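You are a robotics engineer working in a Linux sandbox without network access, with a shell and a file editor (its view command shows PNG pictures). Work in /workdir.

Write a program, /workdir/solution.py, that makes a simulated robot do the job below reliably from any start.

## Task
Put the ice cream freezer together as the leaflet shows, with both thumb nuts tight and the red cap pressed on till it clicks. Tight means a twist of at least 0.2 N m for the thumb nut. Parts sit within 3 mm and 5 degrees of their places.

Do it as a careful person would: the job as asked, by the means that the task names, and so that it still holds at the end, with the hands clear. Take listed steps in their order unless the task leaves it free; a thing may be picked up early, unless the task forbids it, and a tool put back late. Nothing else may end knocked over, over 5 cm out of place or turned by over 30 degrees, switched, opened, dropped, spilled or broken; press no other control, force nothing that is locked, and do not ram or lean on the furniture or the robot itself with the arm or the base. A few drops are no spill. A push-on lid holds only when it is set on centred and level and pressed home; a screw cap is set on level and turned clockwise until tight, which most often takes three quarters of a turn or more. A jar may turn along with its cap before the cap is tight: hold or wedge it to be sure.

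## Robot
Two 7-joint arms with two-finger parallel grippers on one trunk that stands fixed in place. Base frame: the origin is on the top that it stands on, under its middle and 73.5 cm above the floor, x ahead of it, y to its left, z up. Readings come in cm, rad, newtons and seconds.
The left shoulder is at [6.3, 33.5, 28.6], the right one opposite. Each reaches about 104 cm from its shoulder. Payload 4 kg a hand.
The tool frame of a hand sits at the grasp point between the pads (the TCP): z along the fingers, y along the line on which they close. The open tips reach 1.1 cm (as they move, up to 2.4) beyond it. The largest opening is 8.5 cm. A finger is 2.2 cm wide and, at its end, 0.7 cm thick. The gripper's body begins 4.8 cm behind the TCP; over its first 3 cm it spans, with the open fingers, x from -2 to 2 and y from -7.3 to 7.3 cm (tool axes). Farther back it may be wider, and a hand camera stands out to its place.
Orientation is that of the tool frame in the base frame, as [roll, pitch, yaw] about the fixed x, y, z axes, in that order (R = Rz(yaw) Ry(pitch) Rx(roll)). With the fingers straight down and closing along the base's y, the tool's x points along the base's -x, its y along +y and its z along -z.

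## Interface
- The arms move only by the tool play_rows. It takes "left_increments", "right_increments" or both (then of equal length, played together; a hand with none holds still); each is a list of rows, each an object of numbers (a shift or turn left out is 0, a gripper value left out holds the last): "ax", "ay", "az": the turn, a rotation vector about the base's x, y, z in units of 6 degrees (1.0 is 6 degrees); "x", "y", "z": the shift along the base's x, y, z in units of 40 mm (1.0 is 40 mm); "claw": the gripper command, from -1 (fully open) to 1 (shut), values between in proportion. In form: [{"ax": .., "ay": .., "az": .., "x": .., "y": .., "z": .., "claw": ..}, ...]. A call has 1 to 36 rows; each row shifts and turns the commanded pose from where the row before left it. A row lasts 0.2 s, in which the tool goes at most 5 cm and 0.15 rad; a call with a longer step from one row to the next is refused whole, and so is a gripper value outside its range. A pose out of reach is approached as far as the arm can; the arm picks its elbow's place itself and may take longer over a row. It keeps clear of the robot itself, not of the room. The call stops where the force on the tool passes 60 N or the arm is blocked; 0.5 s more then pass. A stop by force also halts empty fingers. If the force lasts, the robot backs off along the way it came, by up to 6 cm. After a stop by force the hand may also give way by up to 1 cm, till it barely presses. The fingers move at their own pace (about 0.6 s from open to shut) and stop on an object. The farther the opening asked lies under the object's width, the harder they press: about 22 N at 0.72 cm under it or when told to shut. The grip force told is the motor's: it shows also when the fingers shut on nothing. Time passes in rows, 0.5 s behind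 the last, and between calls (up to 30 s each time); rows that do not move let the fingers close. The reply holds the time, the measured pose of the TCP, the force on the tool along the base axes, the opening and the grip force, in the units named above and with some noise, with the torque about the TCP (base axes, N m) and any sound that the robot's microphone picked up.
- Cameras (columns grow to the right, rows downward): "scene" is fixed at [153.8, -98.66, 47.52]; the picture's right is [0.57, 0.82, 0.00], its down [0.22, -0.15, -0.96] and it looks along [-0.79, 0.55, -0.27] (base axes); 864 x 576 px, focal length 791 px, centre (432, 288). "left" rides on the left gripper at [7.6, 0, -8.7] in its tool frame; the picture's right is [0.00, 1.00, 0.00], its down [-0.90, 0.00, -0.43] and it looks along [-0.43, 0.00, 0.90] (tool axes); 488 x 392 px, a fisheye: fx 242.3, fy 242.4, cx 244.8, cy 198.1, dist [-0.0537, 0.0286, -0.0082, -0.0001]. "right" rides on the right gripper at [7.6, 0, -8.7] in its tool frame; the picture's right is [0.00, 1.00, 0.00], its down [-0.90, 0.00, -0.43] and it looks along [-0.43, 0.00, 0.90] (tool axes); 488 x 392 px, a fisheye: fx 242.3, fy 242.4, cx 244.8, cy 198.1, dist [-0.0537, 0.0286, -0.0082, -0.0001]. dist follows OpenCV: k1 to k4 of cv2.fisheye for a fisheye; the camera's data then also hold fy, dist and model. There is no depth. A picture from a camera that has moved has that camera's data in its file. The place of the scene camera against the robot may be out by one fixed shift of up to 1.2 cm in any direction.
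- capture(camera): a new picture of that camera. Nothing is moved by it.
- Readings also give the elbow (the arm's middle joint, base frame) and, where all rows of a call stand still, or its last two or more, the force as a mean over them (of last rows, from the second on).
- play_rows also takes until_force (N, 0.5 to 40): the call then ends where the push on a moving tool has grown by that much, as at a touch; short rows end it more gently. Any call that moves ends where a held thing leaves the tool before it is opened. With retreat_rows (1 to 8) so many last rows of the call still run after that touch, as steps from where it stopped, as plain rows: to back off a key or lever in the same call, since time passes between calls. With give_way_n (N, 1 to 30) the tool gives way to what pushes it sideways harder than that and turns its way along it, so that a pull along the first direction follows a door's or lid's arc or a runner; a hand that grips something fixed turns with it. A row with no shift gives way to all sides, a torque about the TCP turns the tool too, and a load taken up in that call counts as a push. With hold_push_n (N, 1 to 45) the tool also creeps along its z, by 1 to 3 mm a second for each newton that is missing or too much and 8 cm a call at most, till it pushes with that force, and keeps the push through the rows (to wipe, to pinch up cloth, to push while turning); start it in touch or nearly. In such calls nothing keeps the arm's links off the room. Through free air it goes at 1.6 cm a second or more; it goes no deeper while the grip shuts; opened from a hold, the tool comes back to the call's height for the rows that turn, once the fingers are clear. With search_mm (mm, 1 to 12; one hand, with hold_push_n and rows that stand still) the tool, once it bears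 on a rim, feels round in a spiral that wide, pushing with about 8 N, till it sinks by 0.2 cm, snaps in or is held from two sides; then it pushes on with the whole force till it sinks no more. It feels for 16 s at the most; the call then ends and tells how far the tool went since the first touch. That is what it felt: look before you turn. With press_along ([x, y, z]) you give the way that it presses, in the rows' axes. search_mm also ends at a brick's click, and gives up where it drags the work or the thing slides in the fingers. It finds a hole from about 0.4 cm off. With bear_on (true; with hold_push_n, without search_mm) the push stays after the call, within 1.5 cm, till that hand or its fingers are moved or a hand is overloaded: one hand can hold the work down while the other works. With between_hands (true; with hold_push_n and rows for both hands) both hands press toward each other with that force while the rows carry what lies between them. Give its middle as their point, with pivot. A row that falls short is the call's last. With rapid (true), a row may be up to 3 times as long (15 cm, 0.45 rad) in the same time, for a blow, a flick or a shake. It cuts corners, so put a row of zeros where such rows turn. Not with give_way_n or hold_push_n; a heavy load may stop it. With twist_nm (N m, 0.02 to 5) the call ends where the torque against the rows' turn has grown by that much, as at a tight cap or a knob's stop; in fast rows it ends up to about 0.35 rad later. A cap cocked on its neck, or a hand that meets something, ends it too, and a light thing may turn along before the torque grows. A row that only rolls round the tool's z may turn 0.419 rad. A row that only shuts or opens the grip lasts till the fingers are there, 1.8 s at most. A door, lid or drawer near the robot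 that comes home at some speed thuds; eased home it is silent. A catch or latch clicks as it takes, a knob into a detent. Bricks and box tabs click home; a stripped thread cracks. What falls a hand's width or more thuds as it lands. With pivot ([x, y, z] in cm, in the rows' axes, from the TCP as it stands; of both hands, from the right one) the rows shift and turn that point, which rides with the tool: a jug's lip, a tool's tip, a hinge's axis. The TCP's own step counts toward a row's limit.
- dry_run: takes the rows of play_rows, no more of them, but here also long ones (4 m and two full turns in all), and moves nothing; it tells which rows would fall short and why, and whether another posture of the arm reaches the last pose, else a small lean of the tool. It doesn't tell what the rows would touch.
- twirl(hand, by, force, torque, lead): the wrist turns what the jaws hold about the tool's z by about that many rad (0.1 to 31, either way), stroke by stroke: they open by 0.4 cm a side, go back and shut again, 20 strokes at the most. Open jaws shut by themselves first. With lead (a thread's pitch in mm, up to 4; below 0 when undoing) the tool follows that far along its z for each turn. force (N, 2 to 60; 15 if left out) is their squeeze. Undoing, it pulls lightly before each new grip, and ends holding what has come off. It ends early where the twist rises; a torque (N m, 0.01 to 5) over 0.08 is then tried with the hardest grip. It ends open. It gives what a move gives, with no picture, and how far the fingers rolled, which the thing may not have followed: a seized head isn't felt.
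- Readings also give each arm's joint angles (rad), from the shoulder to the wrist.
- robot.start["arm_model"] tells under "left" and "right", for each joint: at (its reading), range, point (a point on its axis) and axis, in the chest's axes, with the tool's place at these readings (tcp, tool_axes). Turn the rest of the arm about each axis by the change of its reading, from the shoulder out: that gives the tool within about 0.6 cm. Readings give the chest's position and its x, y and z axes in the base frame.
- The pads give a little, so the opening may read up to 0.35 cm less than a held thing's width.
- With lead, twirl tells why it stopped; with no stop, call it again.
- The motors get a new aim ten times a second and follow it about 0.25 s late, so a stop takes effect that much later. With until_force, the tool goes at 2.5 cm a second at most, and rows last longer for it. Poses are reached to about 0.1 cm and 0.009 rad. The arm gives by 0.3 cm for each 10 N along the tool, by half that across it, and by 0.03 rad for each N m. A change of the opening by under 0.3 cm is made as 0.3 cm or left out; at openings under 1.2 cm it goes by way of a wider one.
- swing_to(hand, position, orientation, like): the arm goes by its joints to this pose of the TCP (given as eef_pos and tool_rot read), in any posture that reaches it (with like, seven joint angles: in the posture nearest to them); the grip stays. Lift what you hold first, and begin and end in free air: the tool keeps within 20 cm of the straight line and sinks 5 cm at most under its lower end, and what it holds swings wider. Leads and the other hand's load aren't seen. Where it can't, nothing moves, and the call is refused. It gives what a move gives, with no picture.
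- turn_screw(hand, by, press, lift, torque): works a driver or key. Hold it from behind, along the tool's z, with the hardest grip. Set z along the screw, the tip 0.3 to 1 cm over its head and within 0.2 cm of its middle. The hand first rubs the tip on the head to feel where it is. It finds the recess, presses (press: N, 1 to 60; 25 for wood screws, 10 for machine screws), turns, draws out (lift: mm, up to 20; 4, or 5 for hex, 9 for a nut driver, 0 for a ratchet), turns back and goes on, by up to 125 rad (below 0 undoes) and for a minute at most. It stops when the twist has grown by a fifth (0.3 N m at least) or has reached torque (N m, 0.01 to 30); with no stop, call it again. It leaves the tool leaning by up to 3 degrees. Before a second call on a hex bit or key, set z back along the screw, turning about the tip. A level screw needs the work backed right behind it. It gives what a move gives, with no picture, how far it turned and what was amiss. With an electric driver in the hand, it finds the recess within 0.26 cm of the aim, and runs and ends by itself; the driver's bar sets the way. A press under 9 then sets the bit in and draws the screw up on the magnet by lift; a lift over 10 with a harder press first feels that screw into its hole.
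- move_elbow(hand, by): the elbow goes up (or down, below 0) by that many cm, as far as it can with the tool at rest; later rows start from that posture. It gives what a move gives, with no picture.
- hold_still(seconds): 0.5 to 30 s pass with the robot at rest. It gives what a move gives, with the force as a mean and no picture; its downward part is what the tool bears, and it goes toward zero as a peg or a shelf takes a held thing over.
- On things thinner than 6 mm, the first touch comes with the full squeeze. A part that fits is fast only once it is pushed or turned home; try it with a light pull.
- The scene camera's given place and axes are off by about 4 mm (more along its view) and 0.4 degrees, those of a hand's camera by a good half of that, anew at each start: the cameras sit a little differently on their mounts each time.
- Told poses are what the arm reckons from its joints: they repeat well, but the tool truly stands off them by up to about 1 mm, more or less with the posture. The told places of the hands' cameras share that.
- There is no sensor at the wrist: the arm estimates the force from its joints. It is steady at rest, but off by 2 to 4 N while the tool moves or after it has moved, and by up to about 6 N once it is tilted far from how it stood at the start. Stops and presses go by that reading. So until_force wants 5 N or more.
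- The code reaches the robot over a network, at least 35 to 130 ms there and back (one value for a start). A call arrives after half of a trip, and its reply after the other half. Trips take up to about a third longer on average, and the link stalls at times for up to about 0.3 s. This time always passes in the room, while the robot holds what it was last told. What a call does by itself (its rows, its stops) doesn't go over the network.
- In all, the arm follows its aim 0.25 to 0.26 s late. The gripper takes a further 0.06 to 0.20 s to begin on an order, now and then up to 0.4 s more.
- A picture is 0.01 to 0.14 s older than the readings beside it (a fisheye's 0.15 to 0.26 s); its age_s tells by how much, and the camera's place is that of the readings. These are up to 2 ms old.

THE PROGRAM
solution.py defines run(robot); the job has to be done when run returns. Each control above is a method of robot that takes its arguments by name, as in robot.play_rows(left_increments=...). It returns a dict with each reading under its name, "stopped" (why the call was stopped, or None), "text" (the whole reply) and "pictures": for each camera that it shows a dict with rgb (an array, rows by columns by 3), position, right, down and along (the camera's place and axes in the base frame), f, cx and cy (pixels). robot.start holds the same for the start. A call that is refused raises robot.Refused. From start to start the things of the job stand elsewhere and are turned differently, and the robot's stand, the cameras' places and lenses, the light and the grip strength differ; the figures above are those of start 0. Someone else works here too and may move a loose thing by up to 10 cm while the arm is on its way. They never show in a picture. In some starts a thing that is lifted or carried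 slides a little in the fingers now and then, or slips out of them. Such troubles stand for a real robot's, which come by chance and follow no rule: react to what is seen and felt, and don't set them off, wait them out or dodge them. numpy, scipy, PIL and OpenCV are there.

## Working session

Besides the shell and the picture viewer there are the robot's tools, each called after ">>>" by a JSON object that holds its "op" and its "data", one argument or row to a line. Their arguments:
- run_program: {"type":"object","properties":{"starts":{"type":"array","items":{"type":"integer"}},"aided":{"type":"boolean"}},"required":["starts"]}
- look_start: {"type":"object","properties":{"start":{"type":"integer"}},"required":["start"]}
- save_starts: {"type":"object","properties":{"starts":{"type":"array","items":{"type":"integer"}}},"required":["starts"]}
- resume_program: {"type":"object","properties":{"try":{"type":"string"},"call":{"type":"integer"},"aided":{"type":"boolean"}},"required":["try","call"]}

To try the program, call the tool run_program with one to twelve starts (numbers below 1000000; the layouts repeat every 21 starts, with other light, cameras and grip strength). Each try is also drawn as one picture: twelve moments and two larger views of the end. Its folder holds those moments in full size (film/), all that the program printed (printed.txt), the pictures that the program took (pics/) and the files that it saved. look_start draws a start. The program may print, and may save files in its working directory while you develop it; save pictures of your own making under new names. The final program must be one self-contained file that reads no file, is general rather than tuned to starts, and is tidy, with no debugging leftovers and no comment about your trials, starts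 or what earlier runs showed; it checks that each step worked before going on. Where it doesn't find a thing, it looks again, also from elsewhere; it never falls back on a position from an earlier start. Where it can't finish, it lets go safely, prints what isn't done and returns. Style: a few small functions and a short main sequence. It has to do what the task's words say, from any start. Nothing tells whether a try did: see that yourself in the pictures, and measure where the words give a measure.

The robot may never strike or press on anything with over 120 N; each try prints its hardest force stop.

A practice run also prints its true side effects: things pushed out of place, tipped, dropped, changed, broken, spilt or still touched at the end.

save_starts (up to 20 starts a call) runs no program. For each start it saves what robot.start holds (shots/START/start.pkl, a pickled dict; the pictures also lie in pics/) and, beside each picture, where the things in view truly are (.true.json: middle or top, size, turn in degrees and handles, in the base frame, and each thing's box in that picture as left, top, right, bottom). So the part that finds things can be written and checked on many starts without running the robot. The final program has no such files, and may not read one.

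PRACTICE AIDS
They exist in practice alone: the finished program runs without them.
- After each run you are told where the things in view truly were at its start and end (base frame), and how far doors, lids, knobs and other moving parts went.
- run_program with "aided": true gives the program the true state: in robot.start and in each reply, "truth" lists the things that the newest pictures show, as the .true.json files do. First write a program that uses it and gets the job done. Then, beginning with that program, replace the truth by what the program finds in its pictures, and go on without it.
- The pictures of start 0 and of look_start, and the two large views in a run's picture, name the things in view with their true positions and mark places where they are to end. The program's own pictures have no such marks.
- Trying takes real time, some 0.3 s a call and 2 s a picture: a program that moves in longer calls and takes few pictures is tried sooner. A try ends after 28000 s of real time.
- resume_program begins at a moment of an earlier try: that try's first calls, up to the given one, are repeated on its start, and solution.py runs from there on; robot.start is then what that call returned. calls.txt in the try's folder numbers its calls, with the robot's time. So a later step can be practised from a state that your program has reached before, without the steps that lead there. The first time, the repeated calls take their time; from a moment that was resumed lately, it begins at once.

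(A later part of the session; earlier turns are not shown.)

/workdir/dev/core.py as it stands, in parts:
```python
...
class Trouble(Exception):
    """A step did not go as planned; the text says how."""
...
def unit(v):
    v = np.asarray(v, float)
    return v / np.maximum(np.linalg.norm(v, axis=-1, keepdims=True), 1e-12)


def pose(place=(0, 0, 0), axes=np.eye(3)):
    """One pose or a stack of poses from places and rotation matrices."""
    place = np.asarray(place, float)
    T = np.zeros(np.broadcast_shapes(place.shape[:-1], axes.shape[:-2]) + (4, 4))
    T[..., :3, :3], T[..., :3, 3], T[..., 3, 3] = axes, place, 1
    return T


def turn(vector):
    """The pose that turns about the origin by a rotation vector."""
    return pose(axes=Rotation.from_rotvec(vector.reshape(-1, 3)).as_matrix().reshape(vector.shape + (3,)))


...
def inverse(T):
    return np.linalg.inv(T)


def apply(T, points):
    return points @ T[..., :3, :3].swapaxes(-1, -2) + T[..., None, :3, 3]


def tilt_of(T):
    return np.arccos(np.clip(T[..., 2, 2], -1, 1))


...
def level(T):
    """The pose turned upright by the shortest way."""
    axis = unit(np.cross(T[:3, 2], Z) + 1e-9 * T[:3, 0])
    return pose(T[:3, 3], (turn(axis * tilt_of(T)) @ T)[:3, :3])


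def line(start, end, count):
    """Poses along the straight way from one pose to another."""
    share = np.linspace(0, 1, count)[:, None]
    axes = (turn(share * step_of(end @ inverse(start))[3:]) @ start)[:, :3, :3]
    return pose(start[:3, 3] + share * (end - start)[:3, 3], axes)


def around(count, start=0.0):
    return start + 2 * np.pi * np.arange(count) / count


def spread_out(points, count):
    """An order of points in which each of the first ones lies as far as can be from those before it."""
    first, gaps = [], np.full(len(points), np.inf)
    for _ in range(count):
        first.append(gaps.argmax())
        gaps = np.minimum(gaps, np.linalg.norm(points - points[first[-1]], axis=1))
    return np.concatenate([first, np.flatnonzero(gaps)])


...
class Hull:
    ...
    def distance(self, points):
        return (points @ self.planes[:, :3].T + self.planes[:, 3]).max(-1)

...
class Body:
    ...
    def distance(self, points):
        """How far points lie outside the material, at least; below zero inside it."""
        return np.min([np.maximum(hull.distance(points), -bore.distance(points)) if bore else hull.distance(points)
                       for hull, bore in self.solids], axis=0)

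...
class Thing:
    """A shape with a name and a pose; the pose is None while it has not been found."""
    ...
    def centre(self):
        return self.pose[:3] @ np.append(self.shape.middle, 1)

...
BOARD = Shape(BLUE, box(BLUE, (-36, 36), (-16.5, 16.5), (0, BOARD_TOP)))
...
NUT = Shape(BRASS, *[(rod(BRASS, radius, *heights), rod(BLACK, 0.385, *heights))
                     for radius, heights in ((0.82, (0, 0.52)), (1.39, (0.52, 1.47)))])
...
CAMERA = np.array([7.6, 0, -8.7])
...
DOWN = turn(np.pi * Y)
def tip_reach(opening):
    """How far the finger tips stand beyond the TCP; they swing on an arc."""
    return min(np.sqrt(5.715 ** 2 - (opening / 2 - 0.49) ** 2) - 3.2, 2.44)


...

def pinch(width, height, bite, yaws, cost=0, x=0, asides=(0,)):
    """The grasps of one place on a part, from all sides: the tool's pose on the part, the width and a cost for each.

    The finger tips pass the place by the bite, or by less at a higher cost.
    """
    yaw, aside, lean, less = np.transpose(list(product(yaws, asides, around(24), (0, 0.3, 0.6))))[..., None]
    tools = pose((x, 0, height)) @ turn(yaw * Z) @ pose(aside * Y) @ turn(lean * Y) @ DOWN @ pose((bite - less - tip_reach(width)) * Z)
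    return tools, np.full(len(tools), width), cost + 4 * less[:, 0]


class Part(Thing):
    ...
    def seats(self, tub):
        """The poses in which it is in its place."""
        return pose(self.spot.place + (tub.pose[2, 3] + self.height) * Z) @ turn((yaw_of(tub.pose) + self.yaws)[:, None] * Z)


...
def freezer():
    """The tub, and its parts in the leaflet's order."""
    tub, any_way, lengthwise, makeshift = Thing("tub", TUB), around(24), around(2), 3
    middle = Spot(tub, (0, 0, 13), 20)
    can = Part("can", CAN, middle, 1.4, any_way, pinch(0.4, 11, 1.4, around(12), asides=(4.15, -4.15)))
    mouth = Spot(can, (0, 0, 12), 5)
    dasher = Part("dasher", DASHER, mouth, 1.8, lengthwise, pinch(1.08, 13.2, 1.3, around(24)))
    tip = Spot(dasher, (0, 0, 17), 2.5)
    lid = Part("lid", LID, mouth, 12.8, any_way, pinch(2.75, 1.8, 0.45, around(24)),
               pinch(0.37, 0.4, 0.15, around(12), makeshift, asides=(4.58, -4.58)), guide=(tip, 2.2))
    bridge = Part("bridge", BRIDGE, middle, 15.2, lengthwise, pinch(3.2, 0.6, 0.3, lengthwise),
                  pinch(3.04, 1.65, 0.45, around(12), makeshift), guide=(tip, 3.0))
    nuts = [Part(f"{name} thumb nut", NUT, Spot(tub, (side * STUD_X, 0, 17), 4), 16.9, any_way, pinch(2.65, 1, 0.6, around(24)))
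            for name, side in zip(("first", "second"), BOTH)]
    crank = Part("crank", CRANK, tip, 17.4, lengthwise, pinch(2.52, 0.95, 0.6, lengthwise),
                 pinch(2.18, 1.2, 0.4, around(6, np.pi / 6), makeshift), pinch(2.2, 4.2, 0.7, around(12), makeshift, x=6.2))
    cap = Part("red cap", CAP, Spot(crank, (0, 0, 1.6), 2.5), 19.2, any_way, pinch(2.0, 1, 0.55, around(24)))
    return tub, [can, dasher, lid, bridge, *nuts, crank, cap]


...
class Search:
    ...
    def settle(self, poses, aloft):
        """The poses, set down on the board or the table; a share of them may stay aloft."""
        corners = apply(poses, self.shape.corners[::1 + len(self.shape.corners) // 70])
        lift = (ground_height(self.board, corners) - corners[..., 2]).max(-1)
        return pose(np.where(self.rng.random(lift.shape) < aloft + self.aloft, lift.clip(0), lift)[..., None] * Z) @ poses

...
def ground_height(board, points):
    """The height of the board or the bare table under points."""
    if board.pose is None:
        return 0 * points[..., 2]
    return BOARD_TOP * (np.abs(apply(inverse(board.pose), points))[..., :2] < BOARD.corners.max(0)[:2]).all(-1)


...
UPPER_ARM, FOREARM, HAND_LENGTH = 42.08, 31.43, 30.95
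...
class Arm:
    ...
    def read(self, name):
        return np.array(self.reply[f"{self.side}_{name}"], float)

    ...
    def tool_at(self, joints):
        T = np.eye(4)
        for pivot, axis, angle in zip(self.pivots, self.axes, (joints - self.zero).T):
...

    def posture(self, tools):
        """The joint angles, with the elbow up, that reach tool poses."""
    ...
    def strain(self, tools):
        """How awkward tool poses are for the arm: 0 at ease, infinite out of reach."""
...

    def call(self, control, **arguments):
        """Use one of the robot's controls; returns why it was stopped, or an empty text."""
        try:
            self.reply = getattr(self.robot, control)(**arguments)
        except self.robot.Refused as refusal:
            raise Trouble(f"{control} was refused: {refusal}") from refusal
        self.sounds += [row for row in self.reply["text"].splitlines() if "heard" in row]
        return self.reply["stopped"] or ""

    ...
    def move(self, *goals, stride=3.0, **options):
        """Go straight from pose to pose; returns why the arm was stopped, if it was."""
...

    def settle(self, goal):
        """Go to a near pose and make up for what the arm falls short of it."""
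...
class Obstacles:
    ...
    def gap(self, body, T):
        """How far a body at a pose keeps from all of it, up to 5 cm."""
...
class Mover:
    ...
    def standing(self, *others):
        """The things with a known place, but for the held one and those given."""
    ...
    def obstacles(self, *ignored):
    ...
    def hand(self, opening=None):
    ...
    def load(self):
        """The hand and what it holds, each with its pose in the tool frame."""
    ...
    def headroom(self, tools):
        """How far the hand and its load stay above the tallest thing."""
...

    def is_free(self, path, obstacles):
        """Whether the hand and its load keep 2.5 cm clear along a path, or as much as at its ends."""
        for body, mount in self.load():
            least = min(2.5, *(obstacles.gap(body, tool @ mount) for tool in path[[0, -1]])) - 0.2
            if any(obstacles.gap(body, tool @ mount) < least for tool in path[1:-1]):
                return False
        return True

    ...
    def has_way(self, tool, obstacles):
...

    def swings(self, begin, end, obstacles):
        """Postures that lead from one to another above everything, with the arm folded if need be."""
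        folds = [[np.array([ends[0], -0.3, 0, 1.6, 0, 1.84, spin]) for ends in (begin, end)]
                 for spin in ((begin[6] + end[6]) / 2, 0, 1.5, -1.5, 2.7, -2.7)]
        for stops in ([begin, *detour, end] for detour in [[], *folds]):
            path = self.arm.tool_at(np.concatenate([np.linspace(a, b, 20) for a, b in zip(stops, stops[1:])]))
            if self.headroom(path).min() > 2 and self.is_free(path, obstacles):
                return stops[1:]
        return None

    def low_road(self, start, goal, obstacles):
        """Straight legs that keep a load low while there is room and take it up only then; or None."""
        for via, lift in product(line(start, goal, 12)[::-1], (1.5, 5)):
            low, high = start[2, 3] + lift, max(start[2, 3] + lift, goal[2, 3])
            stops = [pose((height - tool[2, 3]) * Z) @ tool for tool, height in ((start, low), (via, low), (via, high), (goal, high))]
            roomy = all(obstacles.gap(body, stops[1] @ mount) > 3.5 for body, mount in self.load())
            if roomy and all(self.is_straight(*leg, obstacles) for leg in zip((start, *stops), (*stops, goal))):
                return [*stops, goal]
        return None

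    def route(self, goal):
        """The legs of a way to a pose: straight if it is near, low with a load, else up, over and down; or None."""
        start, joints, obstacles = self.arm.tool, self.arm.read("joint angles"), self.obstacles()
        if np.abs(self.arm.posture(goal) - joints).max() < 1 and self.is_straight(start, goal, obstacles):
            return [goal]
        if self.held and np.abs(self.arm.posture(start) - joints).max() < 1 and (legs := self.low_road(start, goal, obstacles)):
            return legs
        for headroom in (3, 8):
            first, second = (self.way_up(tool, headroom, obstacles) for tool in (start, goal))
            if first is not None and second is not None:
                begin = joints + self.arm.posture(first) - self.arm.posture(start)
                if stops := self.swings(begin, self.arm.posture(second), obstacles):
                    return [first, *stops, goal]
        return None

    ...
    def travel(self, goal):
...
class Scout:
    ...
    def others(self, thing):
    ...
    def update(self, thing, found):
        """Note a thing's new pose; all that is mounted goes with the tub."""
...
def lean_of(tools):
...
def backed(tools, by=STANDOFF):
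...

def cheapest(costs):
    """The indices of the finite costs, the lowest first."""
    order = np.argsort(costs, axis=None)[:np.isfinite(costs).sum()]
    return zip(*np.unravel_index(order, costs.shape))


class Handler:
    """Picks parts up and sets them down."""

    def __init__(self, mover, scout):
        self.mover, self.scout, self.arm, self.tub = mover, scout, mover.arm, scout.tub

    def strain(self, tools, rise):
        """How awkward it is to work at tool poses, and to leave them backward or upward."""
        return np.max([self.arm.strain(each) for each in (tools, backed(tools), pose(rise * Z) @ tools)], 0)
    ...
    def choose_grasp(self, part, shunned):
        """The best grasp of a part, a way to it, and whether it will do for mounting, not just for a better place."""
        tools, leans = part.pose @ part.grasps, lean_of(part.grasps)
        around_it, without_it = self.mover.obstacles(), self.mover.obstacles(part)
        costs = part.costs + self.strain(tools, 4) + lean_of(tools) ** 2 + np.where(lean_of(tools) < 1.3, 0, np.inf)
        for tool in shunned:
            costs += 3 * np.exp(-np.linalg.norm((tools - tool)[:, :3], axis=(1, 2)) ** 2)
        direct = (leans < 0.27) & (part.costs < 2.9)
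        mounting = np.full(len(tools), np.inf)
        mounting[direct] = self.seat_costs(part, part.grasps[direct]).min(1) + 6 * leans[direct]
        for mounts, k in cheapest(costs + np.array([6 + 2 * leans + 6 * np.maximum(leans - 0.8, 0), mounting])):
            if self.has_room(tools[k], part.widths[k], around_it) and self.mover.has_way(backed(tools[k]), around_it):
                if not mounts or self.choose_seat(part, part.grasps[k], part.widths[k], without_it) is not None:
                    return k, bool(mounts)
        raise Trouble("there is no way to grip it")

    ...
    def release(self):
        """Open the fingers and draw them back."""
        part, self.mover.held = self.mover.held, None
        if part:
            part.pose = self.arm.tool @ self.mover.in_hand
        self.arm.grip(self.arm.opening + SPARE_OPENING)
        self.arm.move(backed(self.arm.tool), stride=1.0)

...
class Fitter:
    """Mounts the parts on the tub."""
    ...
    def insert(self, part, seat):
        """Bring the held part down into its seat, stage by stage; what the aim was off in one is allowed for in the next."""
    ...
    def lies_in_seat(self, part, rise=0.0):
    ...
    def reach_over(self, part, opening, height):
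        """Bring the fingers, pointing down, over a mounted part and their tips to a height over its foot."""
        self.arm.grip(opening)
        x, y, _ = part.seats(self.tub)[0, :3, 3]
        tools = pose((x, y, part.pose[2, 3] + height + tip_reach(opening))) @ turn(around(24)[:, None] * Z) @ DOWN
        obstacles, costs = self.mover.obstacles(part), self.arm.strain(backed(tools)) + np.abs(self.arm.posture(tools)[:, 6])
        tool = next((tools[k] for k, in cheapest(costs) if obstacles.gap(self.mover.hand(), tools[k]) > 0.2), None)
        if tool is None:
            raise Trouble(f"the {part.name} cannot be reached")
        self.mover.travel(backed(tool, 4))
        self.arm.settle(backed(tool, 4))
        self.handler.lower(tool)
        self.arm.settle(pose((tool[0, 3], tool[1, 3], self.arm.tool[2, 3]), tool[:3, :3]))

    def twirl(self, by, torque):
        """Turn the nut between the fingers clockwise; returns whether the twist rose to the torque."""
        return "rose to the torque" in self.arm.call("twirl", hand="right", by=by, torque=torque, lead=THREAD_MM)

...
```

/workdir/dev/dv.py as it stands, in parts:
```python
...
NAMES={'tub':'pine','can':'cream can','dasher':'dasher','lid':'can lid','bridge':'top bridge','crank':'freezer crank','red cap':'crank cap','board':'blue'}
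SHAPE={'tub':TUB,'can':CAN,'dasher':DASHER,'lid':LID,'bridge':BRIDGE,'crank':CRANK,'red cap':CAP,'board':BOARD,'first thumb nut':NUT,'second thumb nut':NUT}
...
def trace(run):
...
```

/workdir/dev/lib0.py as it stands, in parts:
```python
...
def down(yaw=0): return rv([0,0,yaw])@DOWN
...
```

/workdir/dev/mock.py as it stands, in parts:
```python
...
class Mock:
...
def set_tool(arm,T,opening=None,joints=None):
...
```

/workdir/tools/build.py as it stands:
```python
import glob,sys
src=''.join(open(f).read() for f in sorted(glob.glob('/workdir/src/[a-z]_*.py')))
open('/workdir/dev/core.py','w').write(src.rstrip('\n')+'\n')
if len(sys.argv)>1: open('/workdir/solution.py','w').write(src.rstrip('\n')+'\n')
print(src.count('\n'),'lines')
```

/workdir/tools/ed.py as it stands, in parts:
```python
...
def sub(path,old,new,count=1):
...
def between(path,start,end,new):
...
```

View /workdir/tmp/a.png

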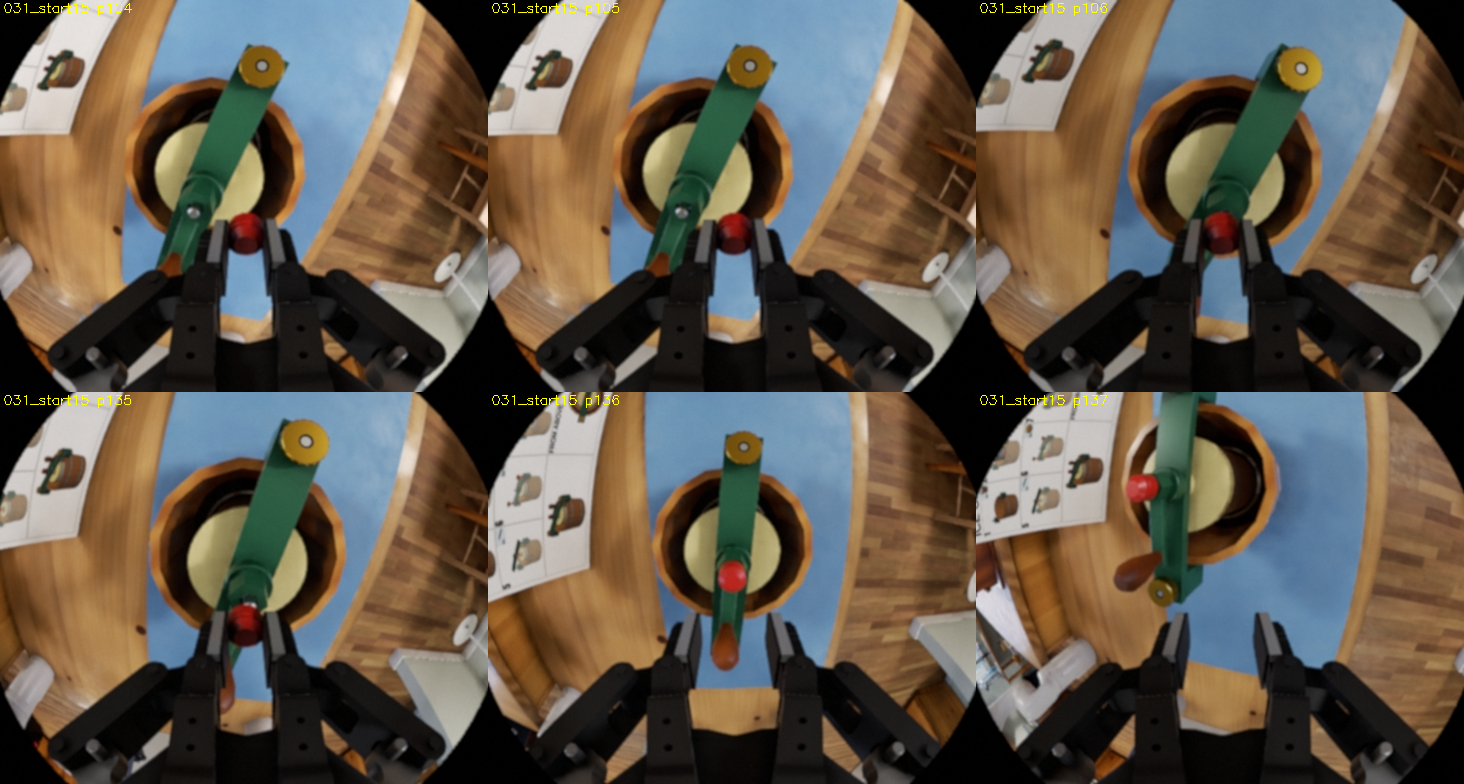

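```bash
cd /workdir && grep -n "def from_truth" -A22 dev/collect.py; ls shots/3 shots/3/pics; python - <<'E'
import json,pickle
print(json.dumps(json.load(open('/workdir/shots/3/pics/000_scene.true.json')))[:1500])
D=pickle.load(open('/workdir/data/3.pkl','rb')); print(type(D['truth'])); print(str(D['truth'])[:1800])
E
ls data; cat tools/ed.py
```

```text
4:def from_truth(t):
5-    for k,s in SH.items():
6-        if t['name'].startswith(k):
7-            R=turn(np.radians(t['yaw'])*Z)
8-            if t['tilt']>60: R=R@turn(np.radians(t['tilt'])*X)
9-            return Thing(t['name'],s,pose(t['centre'])@R@pose(-s.middle))
10-def run(robot):
11-    arm=Arm(robot,'right'); left=Arm(robot,'left'); shots=[]; t0=time.time()
12-    arm.call('hold_still',seconds=0.5)
13-    left.move(pose([0,0,46-left.tool[2,3]])@left.tool); left.move(pose([40,24,46],left.tool[:3,:3]))
14-    tr=robot.capture(camera='scene')['truth']; alltruth={(t['name'],tuple(t['centre'])):t for t in tr+robot.start['truth'] if 'size' in t}
15-    board=Thing('board',BOARD); m=Mover(arm,board,[])
16-    def snap(tag):
17-        arm.call('hold_still',seconds=0.5); r=robot.capture(camera='right'); p=dict(r['pictures']['right'])
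18-        p.update(tag=tag,tool=arm.tool,opening=arm.opening,truth=r['truth'],q=arm.read('joint angles')); shots.append(p)
19-        for t in r['truth']:
20-            if 'size' in t and not any(n==t['name'] and np.linalg.norm(np.subtract(c,t['centre']))<0.5 for n,c in alltruth): alltruth[t['name'],tuple(t['centre'])]=t
21-        print(tag,arm.tool[:3,3].round(1),arm.read('joint angles').round(1),arm.reply['time_s'],round(time.time()-t0),file=open('log.txt','a'))
22-        return p['position']
23-    def views(tag,target,dist,n,subject=None,spins=None):
24-        eyes=[]
25-        for i in range(n):
26-            try:
shots/3:
pics
start.pkl

shots/3/pics:
000_left.json
000_left.png
000_left.true.json
000_right.json
000_right.png
000_right.true.json
000_scene.json
000_scene.png
000_scene.true.json
{"time_s": 0.0, "things": [{"name": "pine freezer tub", "centre": [48.6, -24.1, 10.0], "size": [22.8, 16.9, 17.6], "yaw": 83.0, "tilt": 0, "foot_top_z": [1.2, 18.8], "box": [279, 218, 421, 378]}, {"name": "cream can", "centre": [32.2, -10.1, 7.3], "size": [8.4, 8.4, 12.2], "yaw": -3.0, "tilt": 0, "foot_top_z": [1.2, 13.4], "box": [316, 209, 369, 250]}, {"name": "dasher", "centre": [1.5, -22.3, 2.0], "size": [7.4, 7.3, 18.2], "yaw": -93.0, "tilt": 100, "foot_top_z": [-4.4, 8.4], "box": [162, 243, 217, 281]}, {"name": "can lid", "centre": [22.0, -31.3, 2.4], "size": [9.3, 9.3, 2.3], "yaw": 0.0, "tilt": 0, "foot_top_z": [1.2, 3.5], "box": [173, 293, 236, 328]}, {"name": "top bridge", "centre": [74.8, -18.5, 2.3], "size": [22.6, 3.2, 2.2], "yaw": -143.0, "tilt": 0, "foot_top_z": [1.2, 3.4], "box": [447, 376, 622, 405]}, {"name": "freezer crank", "centre": [64.9, -34.3, 4.1], "size": [8.4, 2.5, 5.7], "yaw": -132.0, "tilt": 0, "foot_top_z": [1.2, 6.9], "box": [362, 385, 432,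 430]}, {"name": "thumb nut", "centre": [81.5, -38.6, 1.1], "size": [2.6, 2.6, 1.5], "yaw": -46.0, "tilt": 27, "foot_top_z": [-0.4, 2.5], "box": [473, 487, 501, 516]}, {"name": "thumb nut", "centre": [90.3, -33.1, 0.8], "size": [2.6, 2.6, 1.5], "yaw": -143.0, "tilt": 0, "foot_top_z": [0.0, 1.5], "box": [570, 498, 598, 524]}, {"name": "crank cap", "centre": [32.6, -27.4, 2.1], "size": [2.0, 2.0, 1.8], "yaw": -179.0, "tilt": 0, "foot_top_z": [1.2, 3.0], "box": [261, 312, 275, 327]}, {"name": "leaflet", "centre": [
<class 'list'>
[{'name': 'pine freezer tub', 'centre': [48.6, -24.1, 10.0], 'size': [22.8, 16.9, 17.6], 'yaw': 83.0, 'tilt': 0, 'foot_top_z': [1.2, 18.8]}, {'name': 'cream can', 'centre': [32.2, -10.1, 7.3], 'size': [8.4, 8.4, 12.2], 'yaw': -3.0, 'tilt': 0, 'foot_top_z': [1.2, 13.4]}, {'name': 'dasher', 'centre': [1.5, -22.3, 2.0], 'size': [7.4, 7.3, 18.2], 'yaw': -93.0, 'tilt': 100, 'foot_top_z': [-4.4, 8.4]}, {'name': 'can lid', 'centre': [22.0, -31.3, 2.4], 'size': [9.3, 9.3, 2.3], 'yaw': 0.0, 'tilt': 0, 'foot_top_z': [1.2, 3.5]}, {'name': 'top bridge', 'centre': [74.8, -18.5, 2.3], 'size': [22.6, 3.2, 2.2], 'yaw': -143.0, 'tilt': 0, 'foot_top_z': [1.2, 3.4]}, {'name': 'freezer crank', 'centre': [64.9, -34.3, 4.1], 'size': [8.4, 2.5, 5.7], 'yaw': -132.0, 'tilt': 0, 'foot_top_z': [1.2, 6.9]}, {'name': 'thumb nut', 'centre': [81.5, -38.6, 1.1], 'size': [2.6, 2.6, 1.5], 'yaw': -46.0, 'tilt': 27, 'foot_top_z': [-0.4, 2.5]}, {'name': 'thumb nut', 'centre': [90.3, -33.1, 0.8], 'size': [2.6, 2.6, 1.5], 'yaw': -143.0, 'tilt': 0, 'foot_top_z': [0.0, 1.5]}, {'name': 'crank cap', 'centre': [32.6, -27.4, 2.1], 'size': [2.0, 2.0, 1.8], 'yaw': -179.0, 'tilt': 0, 'foot_top_z': [1.2, 3.0]}, {'name': 'hand coffee mill', 'centre': [43.0, 52.0, 26.5], 'size': [17.0, 17.0, 20.0],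 'yaw': -90.0, 'tilt': 0, 'foot_top_z': [16.5, 36.5]}, {'name': 'leaflet', 'centre': [78.0, 14.4, 13.3], 'size': [42.0, 19.3, 26.5], 'yaw': -8.0, 'tilt': 0, 'foot_top_z': [0.0, 26.5]}, {'name': 'blue pastry board', 'centre': [51.0, -21.0, 0.6], 'size': [72.0, 33.0, 1.2], 'yaw': 0.0, 'tilt': 0, 'foot_top_z': [0.0, 1.2]}, {'name': 'pot grate', 'centre': [51.0, -11.5, -27.0], 'size': [18.0, 18.0, 6.8], 'yaw': 0.0, 'tilt': 0, 'foot_top_z': [-30.4, -23.6]}]
0.pkl
1.pkl
18.pkl
19.pkl
2.pkl
20.pkl
3.pkl
4.pkl
6.pkl
7.pkl
8.pkl
a,b,c,d,e,f,g,h=['/workdir/src/'+n for n in ('a_geometry.py','b_parts.py','c_vision.py','d_arm.py','e_cell.py','f_scout.py','g_hand.py','h_job.py')]
def sub(path,old,new,count=1):
    s=open(path).read()
    assert old in s,(path,old[:70])
    open(path,'w').write(s.replace(old,new,count))
def between(path,start,end,new):
    s=open(path).read(); i=s.index(start); j=s.index(end,i) if end else len(s)
    open(path,'w').write(s[:i]+new+s[j:])
```

```bash
cd /workdir/dev && cat > sim.py <<'E'
"""Kinematic stand-in: true poses instead of vision. sim.py MODE first last"""
import sys,json,core,traceback
from mock import *
from collect import from_truth
def rest(shape,T,board,rng):
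    pts=shape.cloud[::max(1,len(shape.cloud)//500)]; pts=np.vstack([pts,shape.corners]); com=shape.skin.mean(0)
    def drop(Ts):
        P=apply(Ts,pts); return pose((ground_height(board,P)-P[...,2]).max(-1)[...,None]*Z)@Ts
    h=lambda Ts: apply(Ts,com[None])[...,0,2]
    T=drop(T); sc=0.05
    for _ in range(400):
        c=apply(T,com[None])[0]; a=around(24,rng.random())
        C=drop(pose(c)@turn(sc*np.column_stack([np.cos(a),np.sin(a),0*a]))@pose(-c)@T); k=h(C).argmin()
        if h(C)[k]<h(T)-1e-5: T=C[k]
        else:
            sc/=2
            if sc<0.002: break
    return drop(level(T)) if tilt_of(T)<0.03 else T
def layout(n,rng):
    th=json.load(open(f'/workdir/shots/{n}/pics/000_scene.true.json'))['things']; out={}; nuts=['first thumb nut','second thumb nut']
    for side in ('right','left'): th+=[t for t in json.load(open(f'/workdir/shots/{n}/pics/000_{side}.true.json'))['things'] if not any(u['name']==t['name'] and u.get('centre')==t.get('centre') for u in th)]
    for t in th:
        name=next((k for k,v in NAMES.items() if t['name'].startswith(v)),None) or (nuts.pop(0) if t['name'].startswith('thumb') else None)
        if name: out[name]=pose(t['centre'])@turn(np.radians(t['yaw'])*Z)@turn(np.radians(t['tilt'])*X)@(turn(rng.uniform(0,7)*Z) if name=='dasher' and t['tilt']>20 else pose())@pose(-SHAPE[name].middle)
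    if 'board' not in out: out['board']=pose((52,-20.5,0))
    board=Thing('board',BOARD,out['board'])
    runs=sorted(glob.glob(f'/workdir/runs/03[1-9]_start{n}/trace.pkl'))
    for k in list(out):
        if k!='board' and tilt_of(out[k])>0.02:
            out[k]=rest(SHAPE[k],out[k],board,rng)
            if runs:
                for e in trace(runs[0].split('/')[-2]):
                    T=e['things'][k]
                    if T is not None and not e['held']==k and np.linalg.norm(apply(T,SHAPE[k].middle[None])-apply(out[k],SHAPE[k].middle[None]))<1.5 and tilt_of(T)>0.1: best=T
                out[k]=locals().get('best',out[k]); best=None if 0 else out[k]; del best
    return out
class Sim:
    def __init__(s,n,world,rng,verbose=False):
        s.f=f=Fitter(Mock(n)); s.world=world; s.rng=rng; s.notes=[]; s.v=verbose; s.picks=0; s.target=None; s.worst={}
        s.by={t.name:t for t in f.mover.things+[f.mover.board]}
        for k,t in s.by.items(): t.pose=world.get(k)
        arm,sc,h,m=f.arm,f.scout,f.handler,f.mover
        arm.reply=dict(arm.reply,stopped=None,text=''); set_tool(arm,pose((35,-25,34))@DOWN,8.5)
        def go(T,joints=None): set_tool(arm,T,None,joints); s.watch()
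        def call(control,**k):
            if control=='play_rows':
                for r in k['right_increments']:
                    if 'claw' in r:
                        o=(1-r['claw'])/2*8.5; arm.reply['right_grip_width']=s.width if o<0.1 and s.target else o; continue
                    T=arm.tool; T=pose(T[:3,3]+4*np.array([r['x'],r['y'],r['z']]),(turn(np.radians(6*np.array([r['ax'],r['ay'],r['az']])))@T)[:3,:3])
                    q=arm.posture(T); old=arm.read('joint angles'); 
                    if np.abs(q-old).max()>1.5:
                        for alt in (q+[0,0,0,0,a*np.pi,-2*q[5]*(a%2),b*np.pi] for a in (-2,-1,0,1,2) for b in (-2,-1,0,1,2) if (a+b)%2==0):
                            if np.abs(alt-old).max()<np.abs(q-old).max(): q=alt
                    if q[3]<0.05: s.note('overreach')
                    if (np.abs(q)>arm.limits[:,1]+0.02).any(): s.note(f'joint limit {np.flatnonzero(np.abs(q)>arm.limits[:,1]+0.02)}')
                    go(T,q)
            if control=='swing_to':
                for q in np.linspace(arm.read('joint angles'),k['like'],8)[1:]: go(arm.tool_at(q),q)
                go(pose(k['position'],Rotation.from_euler('xyz',k['orientation']).as_matrix()),np.array(k['like']))
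            if control=='twirl':
                s.note(f'twirl tilt {np.degrees(lean_of(arm.tool)):.0f}') if lean_of(arm.tool)>0.01 else 0
                return 'rose to the torque'
            return ''
        arm.call=call
        class V:
            def __init__(v): v.eye=apply(arm.tool,CAMERA[None])[0]
        sc.snap=lambda: V()
        sc.search=lambda t,views,near=None,**k: (0.7,world[t.name])
        def track(t,*a,**k): sc.update(t,world[t.name]); return True
        sc.track=track; sc.gauge_load=lambda *a,**k: None
        pick,release,lower=h.pick,h.release,h.lower
        def pick2(part,k):
            s.target,s.width=part,part.widths[k]; s.picks+=1
            s.say(f'pick {part.name} at {part.centre.round(0)} tilt {np.degrees(tilt_of(part.pose)):.0f} k {k} cost {part.costs[k]:.1f} w {part.widths[k]} lean {np.degrees(lean_of(part.grasps[k])):.0f} tool {np.degrees(lean_of(part.pose@part.grasps[k])):.0f}')
            try: pick(part,k)
            finally: s.target=None
        def release2():
            part=m.held; release()
            if part:
                world[part.name]=part.pose=part.pose if f.lies_in_seat(part) and 0 else part.pose
                if abs(part.pose[2,3]-f.tub.pose[2,3]-part.height)<0.7 and np.linalg.norm((part.pose-part.seats(f.tub)[0])[:2,3])<0.5: world[part.name]=part.pose=pose((f.tub.pose[2,3]+part.height-part.pose[2,3])*Z)@part.pose
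                else:
                    s.say(f'  set down at {part.centre.round(0)} tilt {np.degrees(tilt_of(part.pose)):.0f} foot {apply(part.pose,part.shape.corners)[:,2].min():.1f} tool {np.degrees(lean_of(arm.tool)):.0f}')
                    world[part.name]=rest(part.shape,part.pose,m.board,rng)
        h.pick,h.release=pick2,release2
        f.is_seated0=f.is_seated
        def is_seated(part,rise=0.0):
            world[part.name]=pose((f.tub.pose[2,3]+part.height+rise-world[part.name][2,3])*Z)@world[part.name]
            return f.is_seated0(part,rise)
        f.is_seated=is_seated
        clicks=iter([False]+[True]*99); f.has_clicked=lambda: next(clicks)
        core.print=lambda x: s.note('! '+x)
    def say(s,x):
        s.story.append(x)
        if s.v: print('     ',x,flush=True)
    story=[]
    def note(s,x):
        if x not in s.notes: s.notes.append(x); s.say(x)
    def watch(s):
        arm,m=s.f.arm,s.f.mover; T=arm.tool; q=arm.read('joint angles')
        wrist=T[:3,3]-HAND_LENGTH*T[:3,2]
        if wrist[2]<32:
            elbow=arm.shoulder+UPPER_ARM*np.array([np.sin(q[1])*np.cos(q[0]),np.sin(q[1])*np.sin(q[0]),np.cos(q[1])]); P=np.linspace(wrist,elbow,10)
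            g=min(np.linalg.norm(apply(t.pose,t.shape.cloud[::4])[:,None]-P,axis=2).min() for t in m.standing())-5
            if g<0.5: s.note('forearm close')
    def mount(s,names):
        for p in s.f.parts:
            if p.name in names: p.pose=s.world[p.name]=pose(-0.7*(p.shape is NUT)*Z)@p.seats(s.f.tub)[0]; p.mounted=True
    def fit(s,part):
        s.story=[]; s.notes=[]; s.picks=0
        try: s.f.fit(part); return True
        except (Failure,Trouble) as e: s.note(f'FAIL {e}'); return False
def whole(n,v):
    rng=np.random.default_rng(n); s=Sim(n,layout(n,rng),rng,v); t0=time.time(); out=[]
    for k,p in enumerate(s.f.parts):
        if p.pose is None: s.mount([p.name]); out.append(f'{p.name[:6]}:?'); continue
        ok=s.fit(p); out.append(f'{p.name[:6]}:{s.picks}'+(str(s.notes) if s.notes else ''))
        if not ok: s.f.mover.held=None; s.mount([p.name]); set_tool(s.f.arm,pose((35,-25,34))@DOWN,8.5)
    print(n,' '.join(out),f'{time.time()-t0:.0f}s',flush=True)
def random_case(seed,v,only=None):
    rng=np.random.default_rng(seed); n=seed%21; W=layout(n,rng); s=Sim(n,W,rng,v); t0=time.time(); k=rng.integers(8) if only is None else only; p=s.f.parts[k]; s.mount([q.name for q in s.f.parts[:k]])
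    if p.pose is None: return
    for _ in range(200):
        c=p.centre+rng.random()*(s.f.tub.centre-p.centre)*rng.integers(2)+np.append(rng.uniform(-8,8,2),0)
        R=pose(axes=Rotation.random(1,rng).as_matrix()[0]) if rng.random()<0.6 else turn(rng.uniform(0,7)*Z)
        T=rest(p.shape,pose(c)@R@pose(-p.shape.middle),s.f.mover.board,rng); P=apply(T,p.shape.cloud)
        if -39<c[1]<-3 and -5<c[0]<95 and min(t.shape.distance(apply(inverse(t.pose),P)).min() for t in s.f.scout.others(p))>0.3 and np.linalg.norm((c-s.f.tub.centre)[:2])>9: break
    else: return
    W[p.name]=p.pose=T; d=f'{seed} L{n} {p.name} at {p.centre.round(0)} tilt {np.degrees(tilt_of(T)):.0f}'
    ok=s.fit(p); print('ok  ' if ok else 'FAIL',d,'picks',s.picks,[x[:60] for x in s.notes if not x.startswith('FAIL')],f'{time.time()-t0:.0f}s',flush=True)
if __name__=='__main__':
    mode=sys.argv[1]; ids=eval(sys.argv[2]); v=len(sys.argv)>3
    for i in ids:
        try: whole(i,v) if mode=='whole' else random_case(i,v,None if mode=='random' else int(mode))
        except Exception: print(i,traceback.format_exc()[-600:])
E
export OMP_NUM_THREADS=1; (timeout 500 python sim.py whole "[0,7,8,10,11]" > ../tmp/s1.txt 2>&1 &  timeout 500 python sim.py whole "[12,16,19,20,5]" > ../tmp/s2.txt 2>&1; wait); cat ../tmp/s1.txt ../tmp/s2.txt
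```

```text
0 can:1 dasher:1 lid:2 bridge:2['! bridge: there is no free way for the arm; trying again', '! bridge: there is no place to set it down; trying again', 'overreach'] first :1 second:1 crank:3 red ca:1 103s
7 can:1 dasher:1 lid:1 bridge:1 first :1 second:1 crank:1 red ca:1 3s
8 can:1 dasher:1 lid:0['! lid: there is no way to grip it; trying again', 'FAIL all tries with the lid went wrong'] bridge:2 first :1 second:1 crank:1 red ca:1 8s
10 can:1 dasher:1 lid:2 bridge:1 first :1 second:1 crank:2 red ca:2['! red cap: there is no free way for the arm; trying again', '! red cap: there is no place to set it down; trying again'] 79s
11 can:1 dasher:1 lid:1 bridge:2 first :1 second:1 crank:1 red ca:1 5s
12 can:1 dasher:1 lid:2 bridge:1 first :1 second:1 crank:1 red ca:1 3s
16 can:1 dasher:1 lid:1 bridge:2 first :1 second:1 crank:2 red ca:1 4s
19 can:1 dasher:0['! dasher: there is no way to grip it; trying again', 'FAIL all tries with the dasher went wrong'] lid:2 bridge:1 first :1 second:1 crank:2 red ca:1 8s
20 can:1 dasher:2 lid:2 bridge:1 first :1 second:1 crank:1 red ca:1 4s
5 can:1 dasher:1 lid:2 bridge:2 first :2['! first thumb nut: the first thumb nut cannot be reached; trying again', 'FAIL all tries with the first thumb nut went wrong'] second:1 crank:2 red ca:1 5s
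```

```bash
cd /workdir && cp -r src tmp/src_031 && cat > tmp/e1.py <<'E'
import sys; sys.path.insert(0,'/workdir/tools')
from ed import *
between(e,'    def is_free(self, path','    def swings(','''    def gaps(self, tool, obstacles):
        """How clear the hand and its load are at a pose, up to the 2.5 cm that are wanted."""
        return np.array([min(2.5, obstacles.gap(body, tool @ mount)) for body, mount in self.load()])

    def is_free(self, path, obstacles):
        """Whether the hand and its load keep clear along a path, or as clear as at its ends."""
        least = np.minimum(self.gaps(path[0], obstacles), self.gaps(path[-1], obstacles)) - 0.2
        return all((self.gaps(tool, obstacles) > least).all() for tool in path[1:-1])

    def is_straight(self, start, goal, obstacles):
        """Whether the arm can go straight from one pose to another."""
        path = line(start, goal, 4 + int(np.linalg.norm((goal - start)[:3, 3]) / 2))
        smooth = np.abs(np.diff(self.arm.posture(path), axis=0)).max() < 0.7
        in_reach = np.isfinite(self.arm.strain(path))
        return smooth and in_reach[-1] and (in_reach[1:] >= in_reach[:-1]).all() and self.is_free(path, obstacles)

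    def way_up(self, tool, headroom, obstacles, steps=4):
        """The stops of a way from a pose to one above everything, or None."""
        rise = headroom - self.headroom(tool)
        if rise < 0.2 or steps == 0:
            return [tool] if rise < 0.2 else None
        asides = [0 * Z] + [far * turn(a * Z)[:3, 0] for far in (4, 9, 16, 25) for a in around(8)]
        shifts = np.array([up * Z + aside for up in (rise, rise / 2, 1) for aside in asides])
        stops, least = pose(shifts) @ tool, self.gaps(tool, obstacles) - 0.2
        for k, in cheapest(self.arm.strain(stops) + 0.15 * np.linalg.norm(shifts[:, :2], axis=1) - shifts[:, 2]):
            if (self.gaps(stops[k], obstacles) > least).all() and self.is_straight(tool, stops[k], obstacles):
                rest = self.way_up(stops[k], headroom, obstacles, steps - 1)
                return rest and [tool, *rest]
        return None

''')
sub(e,'''            first, second = (self.way_up(tool, headroom, obstacles) for tool in (start, goal))
            if first is not None and second is not None:
                begin = joints + self.arm.posture(first) - self.arm.posture(start)
                if stops := self.swings(begin, self.arm.posture(second), obstacles):
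                    return [first, *stops, goal]''','''            up, down = (self.way_up(tool, headroom, obstacles) for tool in (start, goal))
            if up and down:
                begin = joints + self.arm.posture(up[-1]) - self.arm.posture(start)
                if over := self.swings(begin, self.arm.posture(down[-1]), obstacles):
                    return [*up[1:], *over, *down[-2::-1]]''')
sub(e,"roomy = all(obstacles.gap(body, stops[1] @ mount) > 3.5 for body, mount in self.load())","roomy = all(obstacles.gap(body, stops[1] @ mount) > 3.5 for body, mount in self.load())")
between(g,'def cheapest(','class Handler','')
sub(a,'''def spread_out(''','''def cheapest(costs):
    """The indices of the finite costs, the lowest first."""
    order = np.argsort(costs, axis=None)[:np.isfinite(costs).sum()]
    return zip(*np.unravel_index(order, costs.shape))


def spread_out(''')
sub(g,"self.mover.has_way(backed(tools[k]), around_it)","self.mover.way_up(backed(tools[k]), 3, around_it)")
sub(b,'''def pinch(width, height, bite, yaws, cost=0, x=0, asides=(0,)):''','''def pinch(width, height, bite, yaws, cost=0, x=0, asides=(0,), flat=False):''')
sub(b,'''    The finger tips pass the place by the bite, or by less at a higher cost.
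    """''','''    The finger tips pass the place by the bite, or by less at a higher cost. A flat pinch takes it by top and bottom.
    """''')
sub(b,'''    tools = pose((x, 0, height)) @ turn(yaw * Z) @ pose(aside * Y) @ turn(lean * Y) @ DOWN @ pose((bite - less - tip_reach(width)) * Z)
''','''    places = pose((x, 0, height)) @ turn(flat * np.pi / 2 * X) @ turn(yaw * Z) @ pose(aside * Y)
    tools = places @ turn(lean * Y) @ DOWN @ pose((bite - less - tip_reach(width)) * Z)
''')
sub(b,"pinch(1.08, 13.2, 1.3, around(24)))","pinch(1.08, 13.2, 1.3, around(24)),\n                  pinch(1.08, 11.7, 0.9, around(24), makeshift))")
sub(b,"pinch(3.04, 1.65, 0.45, around(12), makeshift), guide=(tip, 3.0))","pinch(3.04, 1.65, 0.45, around(12), makeshift), pinch(2.17, 1.08, 1, lengthwise, makeshift, flat=True),\n                  guide=(tip, 3.0))")
sub(b,"pinch(2.2, 4.2, 0.7, around(12), makeshift, x=6.2))","pinch(2.2, 4.2, 0.7, around(12), makeshift, x=6.2),\n                 pinch(1.6, 0.8, 0.9, lengthwise, makeshift, flat=True))")
sub(d,'''    def call(self, control''','''    def within_reach(self, tool):
        """The pose, leaned about the finger tips no more than the arm needs to get there."""
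        tips, axis = tool @ pose(2 * Z), unit(np.cross(tool[:3, 3] - self.shoulder, Z))
        tools = pose(tips[:3, 3]) @ turn(np.outer(np.arange(0, 0.25, 0.005), axis)) @ pose(-tips[:3, 3]) @ tool
        return tools[np.isfinite(self.strain(tools)).argmax()]

    def call(self, control''')
sub(g,"self.arm.move(backed(self.arm.tool), stride=1.0)","self.arm.move(self.arm.within_reach(backed(self.arm.tool)), stride=1.0)")
between(h,"        obstacles, costs = self.mover.obstacles(part)","    def twirl(",'''        tools, obstacles = np.array([self.arm.within_reach(tool) for tool in tools]), self.mover.obstacles(part)
        costs = self.arm.strain(tools) + np.abs(self.arm.posture(tools)[:, 6])
        tool = next((tools[k] for k, in cheapest(costs) if obstacles.gap(self.mover.hand(), tools[k]) > 0.2), None)
        if tool is None:
            raise Trouble("it cannot be reached")
        above = self.arm.within_reach(pose(4 * Z) @ tool)
        self.mover.travel(above)
        self.arm.settle(above)
        self.handler.lower(tool)
        self.arm.settle(pose((tool[0, 3], tool[1, 3], self.arm.tool[2, 3]), tool[:3, :3]))

''')
E
python tmp/e1.py && python tools/build.py && cd dev && export OMP_NUM_THREADS=1 && (timeout 500 python sim.py whole "range(0,21,2)" > ../tmp/s1.txt 2>&1 &  timeout 500 python sim.py whole "range(1,21,2)" > ../tmp/s2.txt 2>&1; wait); cat ../tmp/s1.txt ../tmp/s2.txt
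```

```text
1412 lines
0 can:1 dasher:1 lid:2 bridge:1 first :1 second:1 crank:3 red ca:1 6s
2 can:1 dasher:2 lid:1 bridge:2 first :0['! first thumb nut: there is no way to grip it; trying again', 'FAIL all tries with the first thumb nut went wrong'] second:1 crank:1 red ca:1 6s
4 can:1 dasher:1 lid:2 bridge:1 first :2 second:1 crank:2 red ca:1 5s
6 can:1 dasher:1 lid:1 bridge:1 first :1 second:1 crank:3 red ca:1 4s
8 can:1 dasher:1 lid:0['! lid: there is no way to grip it; trying again', 'FAIL all tries with the lid went wrong'] bridge:2 first :1 second:1 crank:1 red ca:1 8s
10 can:1 dasher:1 lid:2 bridge:1 first :1 second:1 crank:2 red ca:1 4s
12 can:1 dasher:1 lid:2 bridge:1 first :1 second:1 crank:1 red ca:1 3s
14 can:1 dasher:1 lid:1 bridge:2 first :1 second:1 crank:1 red ca:1 3s
16 can:1 dasher:1 lid:1 bridge:2 first :1 second:1 crank:2 red ca:1 4s
18 can:1 dasher:1 lid:1 bridge:1 first :1 second:1 crank:2 red ca:1 4s
20 can:1 dasher:2 lid:2 bridge:1 first :1 second:1 crank:1 red ca:1 4s
1 can:1 dasher:2 lid:2 bridge:1 first :1 second:1 crank:1 red ca:1 5s
3 can:1 dasher:2 lid:2 bridge:1 first :1 second:2 crank:1 red ca:1 4s
5 can:1 dasher:1 lid:2 bridge:1 first :2['twirl tilt 4'] second:1 crank:2 red ca:1 5s
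7 can:1 dasher:1 lid:1 bridge:1 first :1 second:1 crank:1 red ca:1 3s
9 can:1 dasher:1 lid:1 bridge:1 first :1 second:1 crank:1 red ca:1 3s
11 can:1 dasher:1 lid:1 bridge:2 first :1 second:1 crank:1 red ca:1 4s
13 can:1 dasher:1 lid:1 bridge:1 first :1 second:1 crank:2 red ca:1 3s
15 can:1 dasher:1 lid:1 bridge:1 first :1 second:1 crank:2 red ca:1 5s
17 can:1 dasher:1 lid:2 bridge:1 first :1 second:1 crank:2 red ca:1 4s
19 can:1 dasher:2 lid:2 bridge:1 first :1 second:1 crank:2 red ca:1 5s
```

```bash
cd /workdir/dev && export OMP_NUM_THREADS=1 && (timeout 550 python sim.py random "range(0,400,2)" > ../tmp/s1.txt 2>&1 &  timeout 550 python sim.py random "range(1,400,2)" > ../tmp/s2.txt 2>&1; wait); cat ../tmp/s1.txt ../tmp/s2.txt > ../tmp/s.txt; wc -l ../tmp/s.txt; grep -c FAIL ../tmp/s.txt; grep -v "picks [123] \[\]" ../tmp/s.txt | sed 's/; trying again//g' | cut -c1-200 | sort -k4,4 | head -90
```

```text
290 ../tmp/s.txt
30
  go(T,q)
ok   256 L4 bridge at [ 71. -20.   2.] tilt 180 picks 4 ['! bridge: there is no place to set it down'] 23s
FAIL 130 L4 can at [ 47. -37.   5.] tilt 81 picks 0 ['! can: there is no way to grip it'] 7s
FAIL 14 L14 can at [ 38. -21.   5.] tilt 90 picks 0 ['! can: there is no way to grip it'] 7s
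FAIL 146 L20 can at [ 36. -11.   5.] tilt 90 picks 0 ['! can: there is no way to grip it'] 6s
FAIL 150 L3 can at [32. -3.  5.] tilt 99 picks 0 ['! can: there is no way to grip it'] 6s
FAIL 165 L18 can at [ 39. -11.   5.] tilt 90 picks 0 ['! can: there is no way to grip it'] 6s
FAIL 200 L11 can at [ 35. -24.   5.] tilt 90 picks 0 ['! can: there is no way to grip it'] 7s
FAIL 322 L7 can at [ 29. -24.   7.] tilt 180 picks 0 ['! can: there is no way to grip it'] 6s
FAIL 326 L11 can at [ 34. -27.   5.] tilt 90 picks 0 ['! can: there is no way to grip it'] 8s
FAIL 358 L1 can at [30. -4.  5.] tilt 97 picks 0 ['! can: there is no way to grip it'] 6s
FAIL 57 L15 can at [ 32. -10.   5.] tilt 90 picks 0 ['! can: there is no way to grip it'] 6s
FAIL 79 L16 can at [ 46. -26.   5.] tilt 90 picks 0 ['! can: there is no way to grip it'] 7s
FAIL 98 L14 can at [ 31. -23.   5.] tilt 90 picks 0 ['! can: there is no way to grip it'] 6s
FAIL 122 L17 crank at [ 94. -28.   1.] tilt 84 picks 0 ['! crank: there is no way to grip it'] 2s
ok   180 L12 crank at [ 74. -36.   2.] tilt 92 picks 5 [] 3s
ok   210 L0 crank at [ 82. -21.   2.] tilt 84 picks 4 [] 2s
FAIL 127 L1 dasher at [ -4. -17.   2.] tilt 100 picks 0 ['! dasher: there is no way to grip it'] 9s
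FAIL 8 L8 dasher at [ 23. -19.   3.] tilt 101 picks 0 ['! dasher: there is no way to grip it'] 11s
ok   155 L8 dasher at [ 11. -21.   2.] tilt 103 picks 3 ['! dasher: there is no free way for the arm', '! dasher: there is no place to set it down'] 314s
FAIL 0 L0 first thumb nut at [ 41. -15.   2.] tilt 180 picks 0 ['! first thumb nut: there is no way to grip it'] 23s
FAIL 171 L3 first thumb nut at [ 58. -27.   3.] tilt 90 picks 0 ['! first thumb nut: there is no way to grip it'] 16s
FAIL 63 L0 first thumb nut at [ 54. -26.   2.] tilt 180 picks 0 ['! first thumb nut: there is no way to grip it'] 25s
FAIL 96 L12 first thumb nut at [ 48. -28.   2.] tilt 180 picks 0 ['! first thumb nut: there is no way to grip it'] 15s
ok   194 L5 first thumb nut at [ 62. -35.   3.] tilt 90 picks 2 ['twirl tilt 4'] 1s
FAIL 113 L8 lid at [ 17. -35.   2.] tilt 11 picks 0 ['! lid: there is no way to grip it'] 4s
FAIL 132 L6 lid at [ 18. -11.   6.] tilt 90 picks 0 ['! lid: there is no way to grip it'] 9s
FAIL 374 L17 lid at [ 18. -33.   2.] tilt 180 picks 1 ['! lid: there is no way to grip it'] 9s
ok   12 L12 lid at [ 11. -13.   5.] tilt 114 picks 4 [] 3s
/workdir/dev/sim.py:57: UserWarning: Gimbal lock detected. Setting third angle to zero since it is not possible to uniquely determine all angles.
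FAIL 13 L13 red cap at [ 48. -15.   2.] tilt 88 picks 0 ['! red cap: there is no way to grip it'] 30s
FAIL 145 L19 red cap at [35. -3.  1.] tilt 88 picks 0 ['! red cap: there is no way to grip it'] 22s
FAIL 153 L6 red cap at [ 44. -27.   2.] tilt 88 picks 0 ['! red cap: there is no way to grip it'] 14s
FAIL 304 L10 red cap at [ 48. -26.   2.] tilt 88 picks 0 ['! red cap: there is no way to grip it'] 19s
FAIL 116 L11 second thumb nut at [ 88. -25.   1.] tilt 21 picks 0 ['! second thumb nut: there is no way to grip it'] 3s
FAIL 276 L3 second thumb nut at [ 89. -36.   1.] tilt 90 picks 0 ['! second thumb nut: there is no way to grip it'] 2s
FAIL 87 L3 second thumb nut at [ 89. -33.   1.] tilt 180 picks 0 ['! second thumb nut: there is no way to grip it'] 3s
FAIL 91 L7 second thumb nut at [ 43. -27.   3.] tilt 90 picks 0 ['! second thumb nut: there is no way to grip it'] 21s
```

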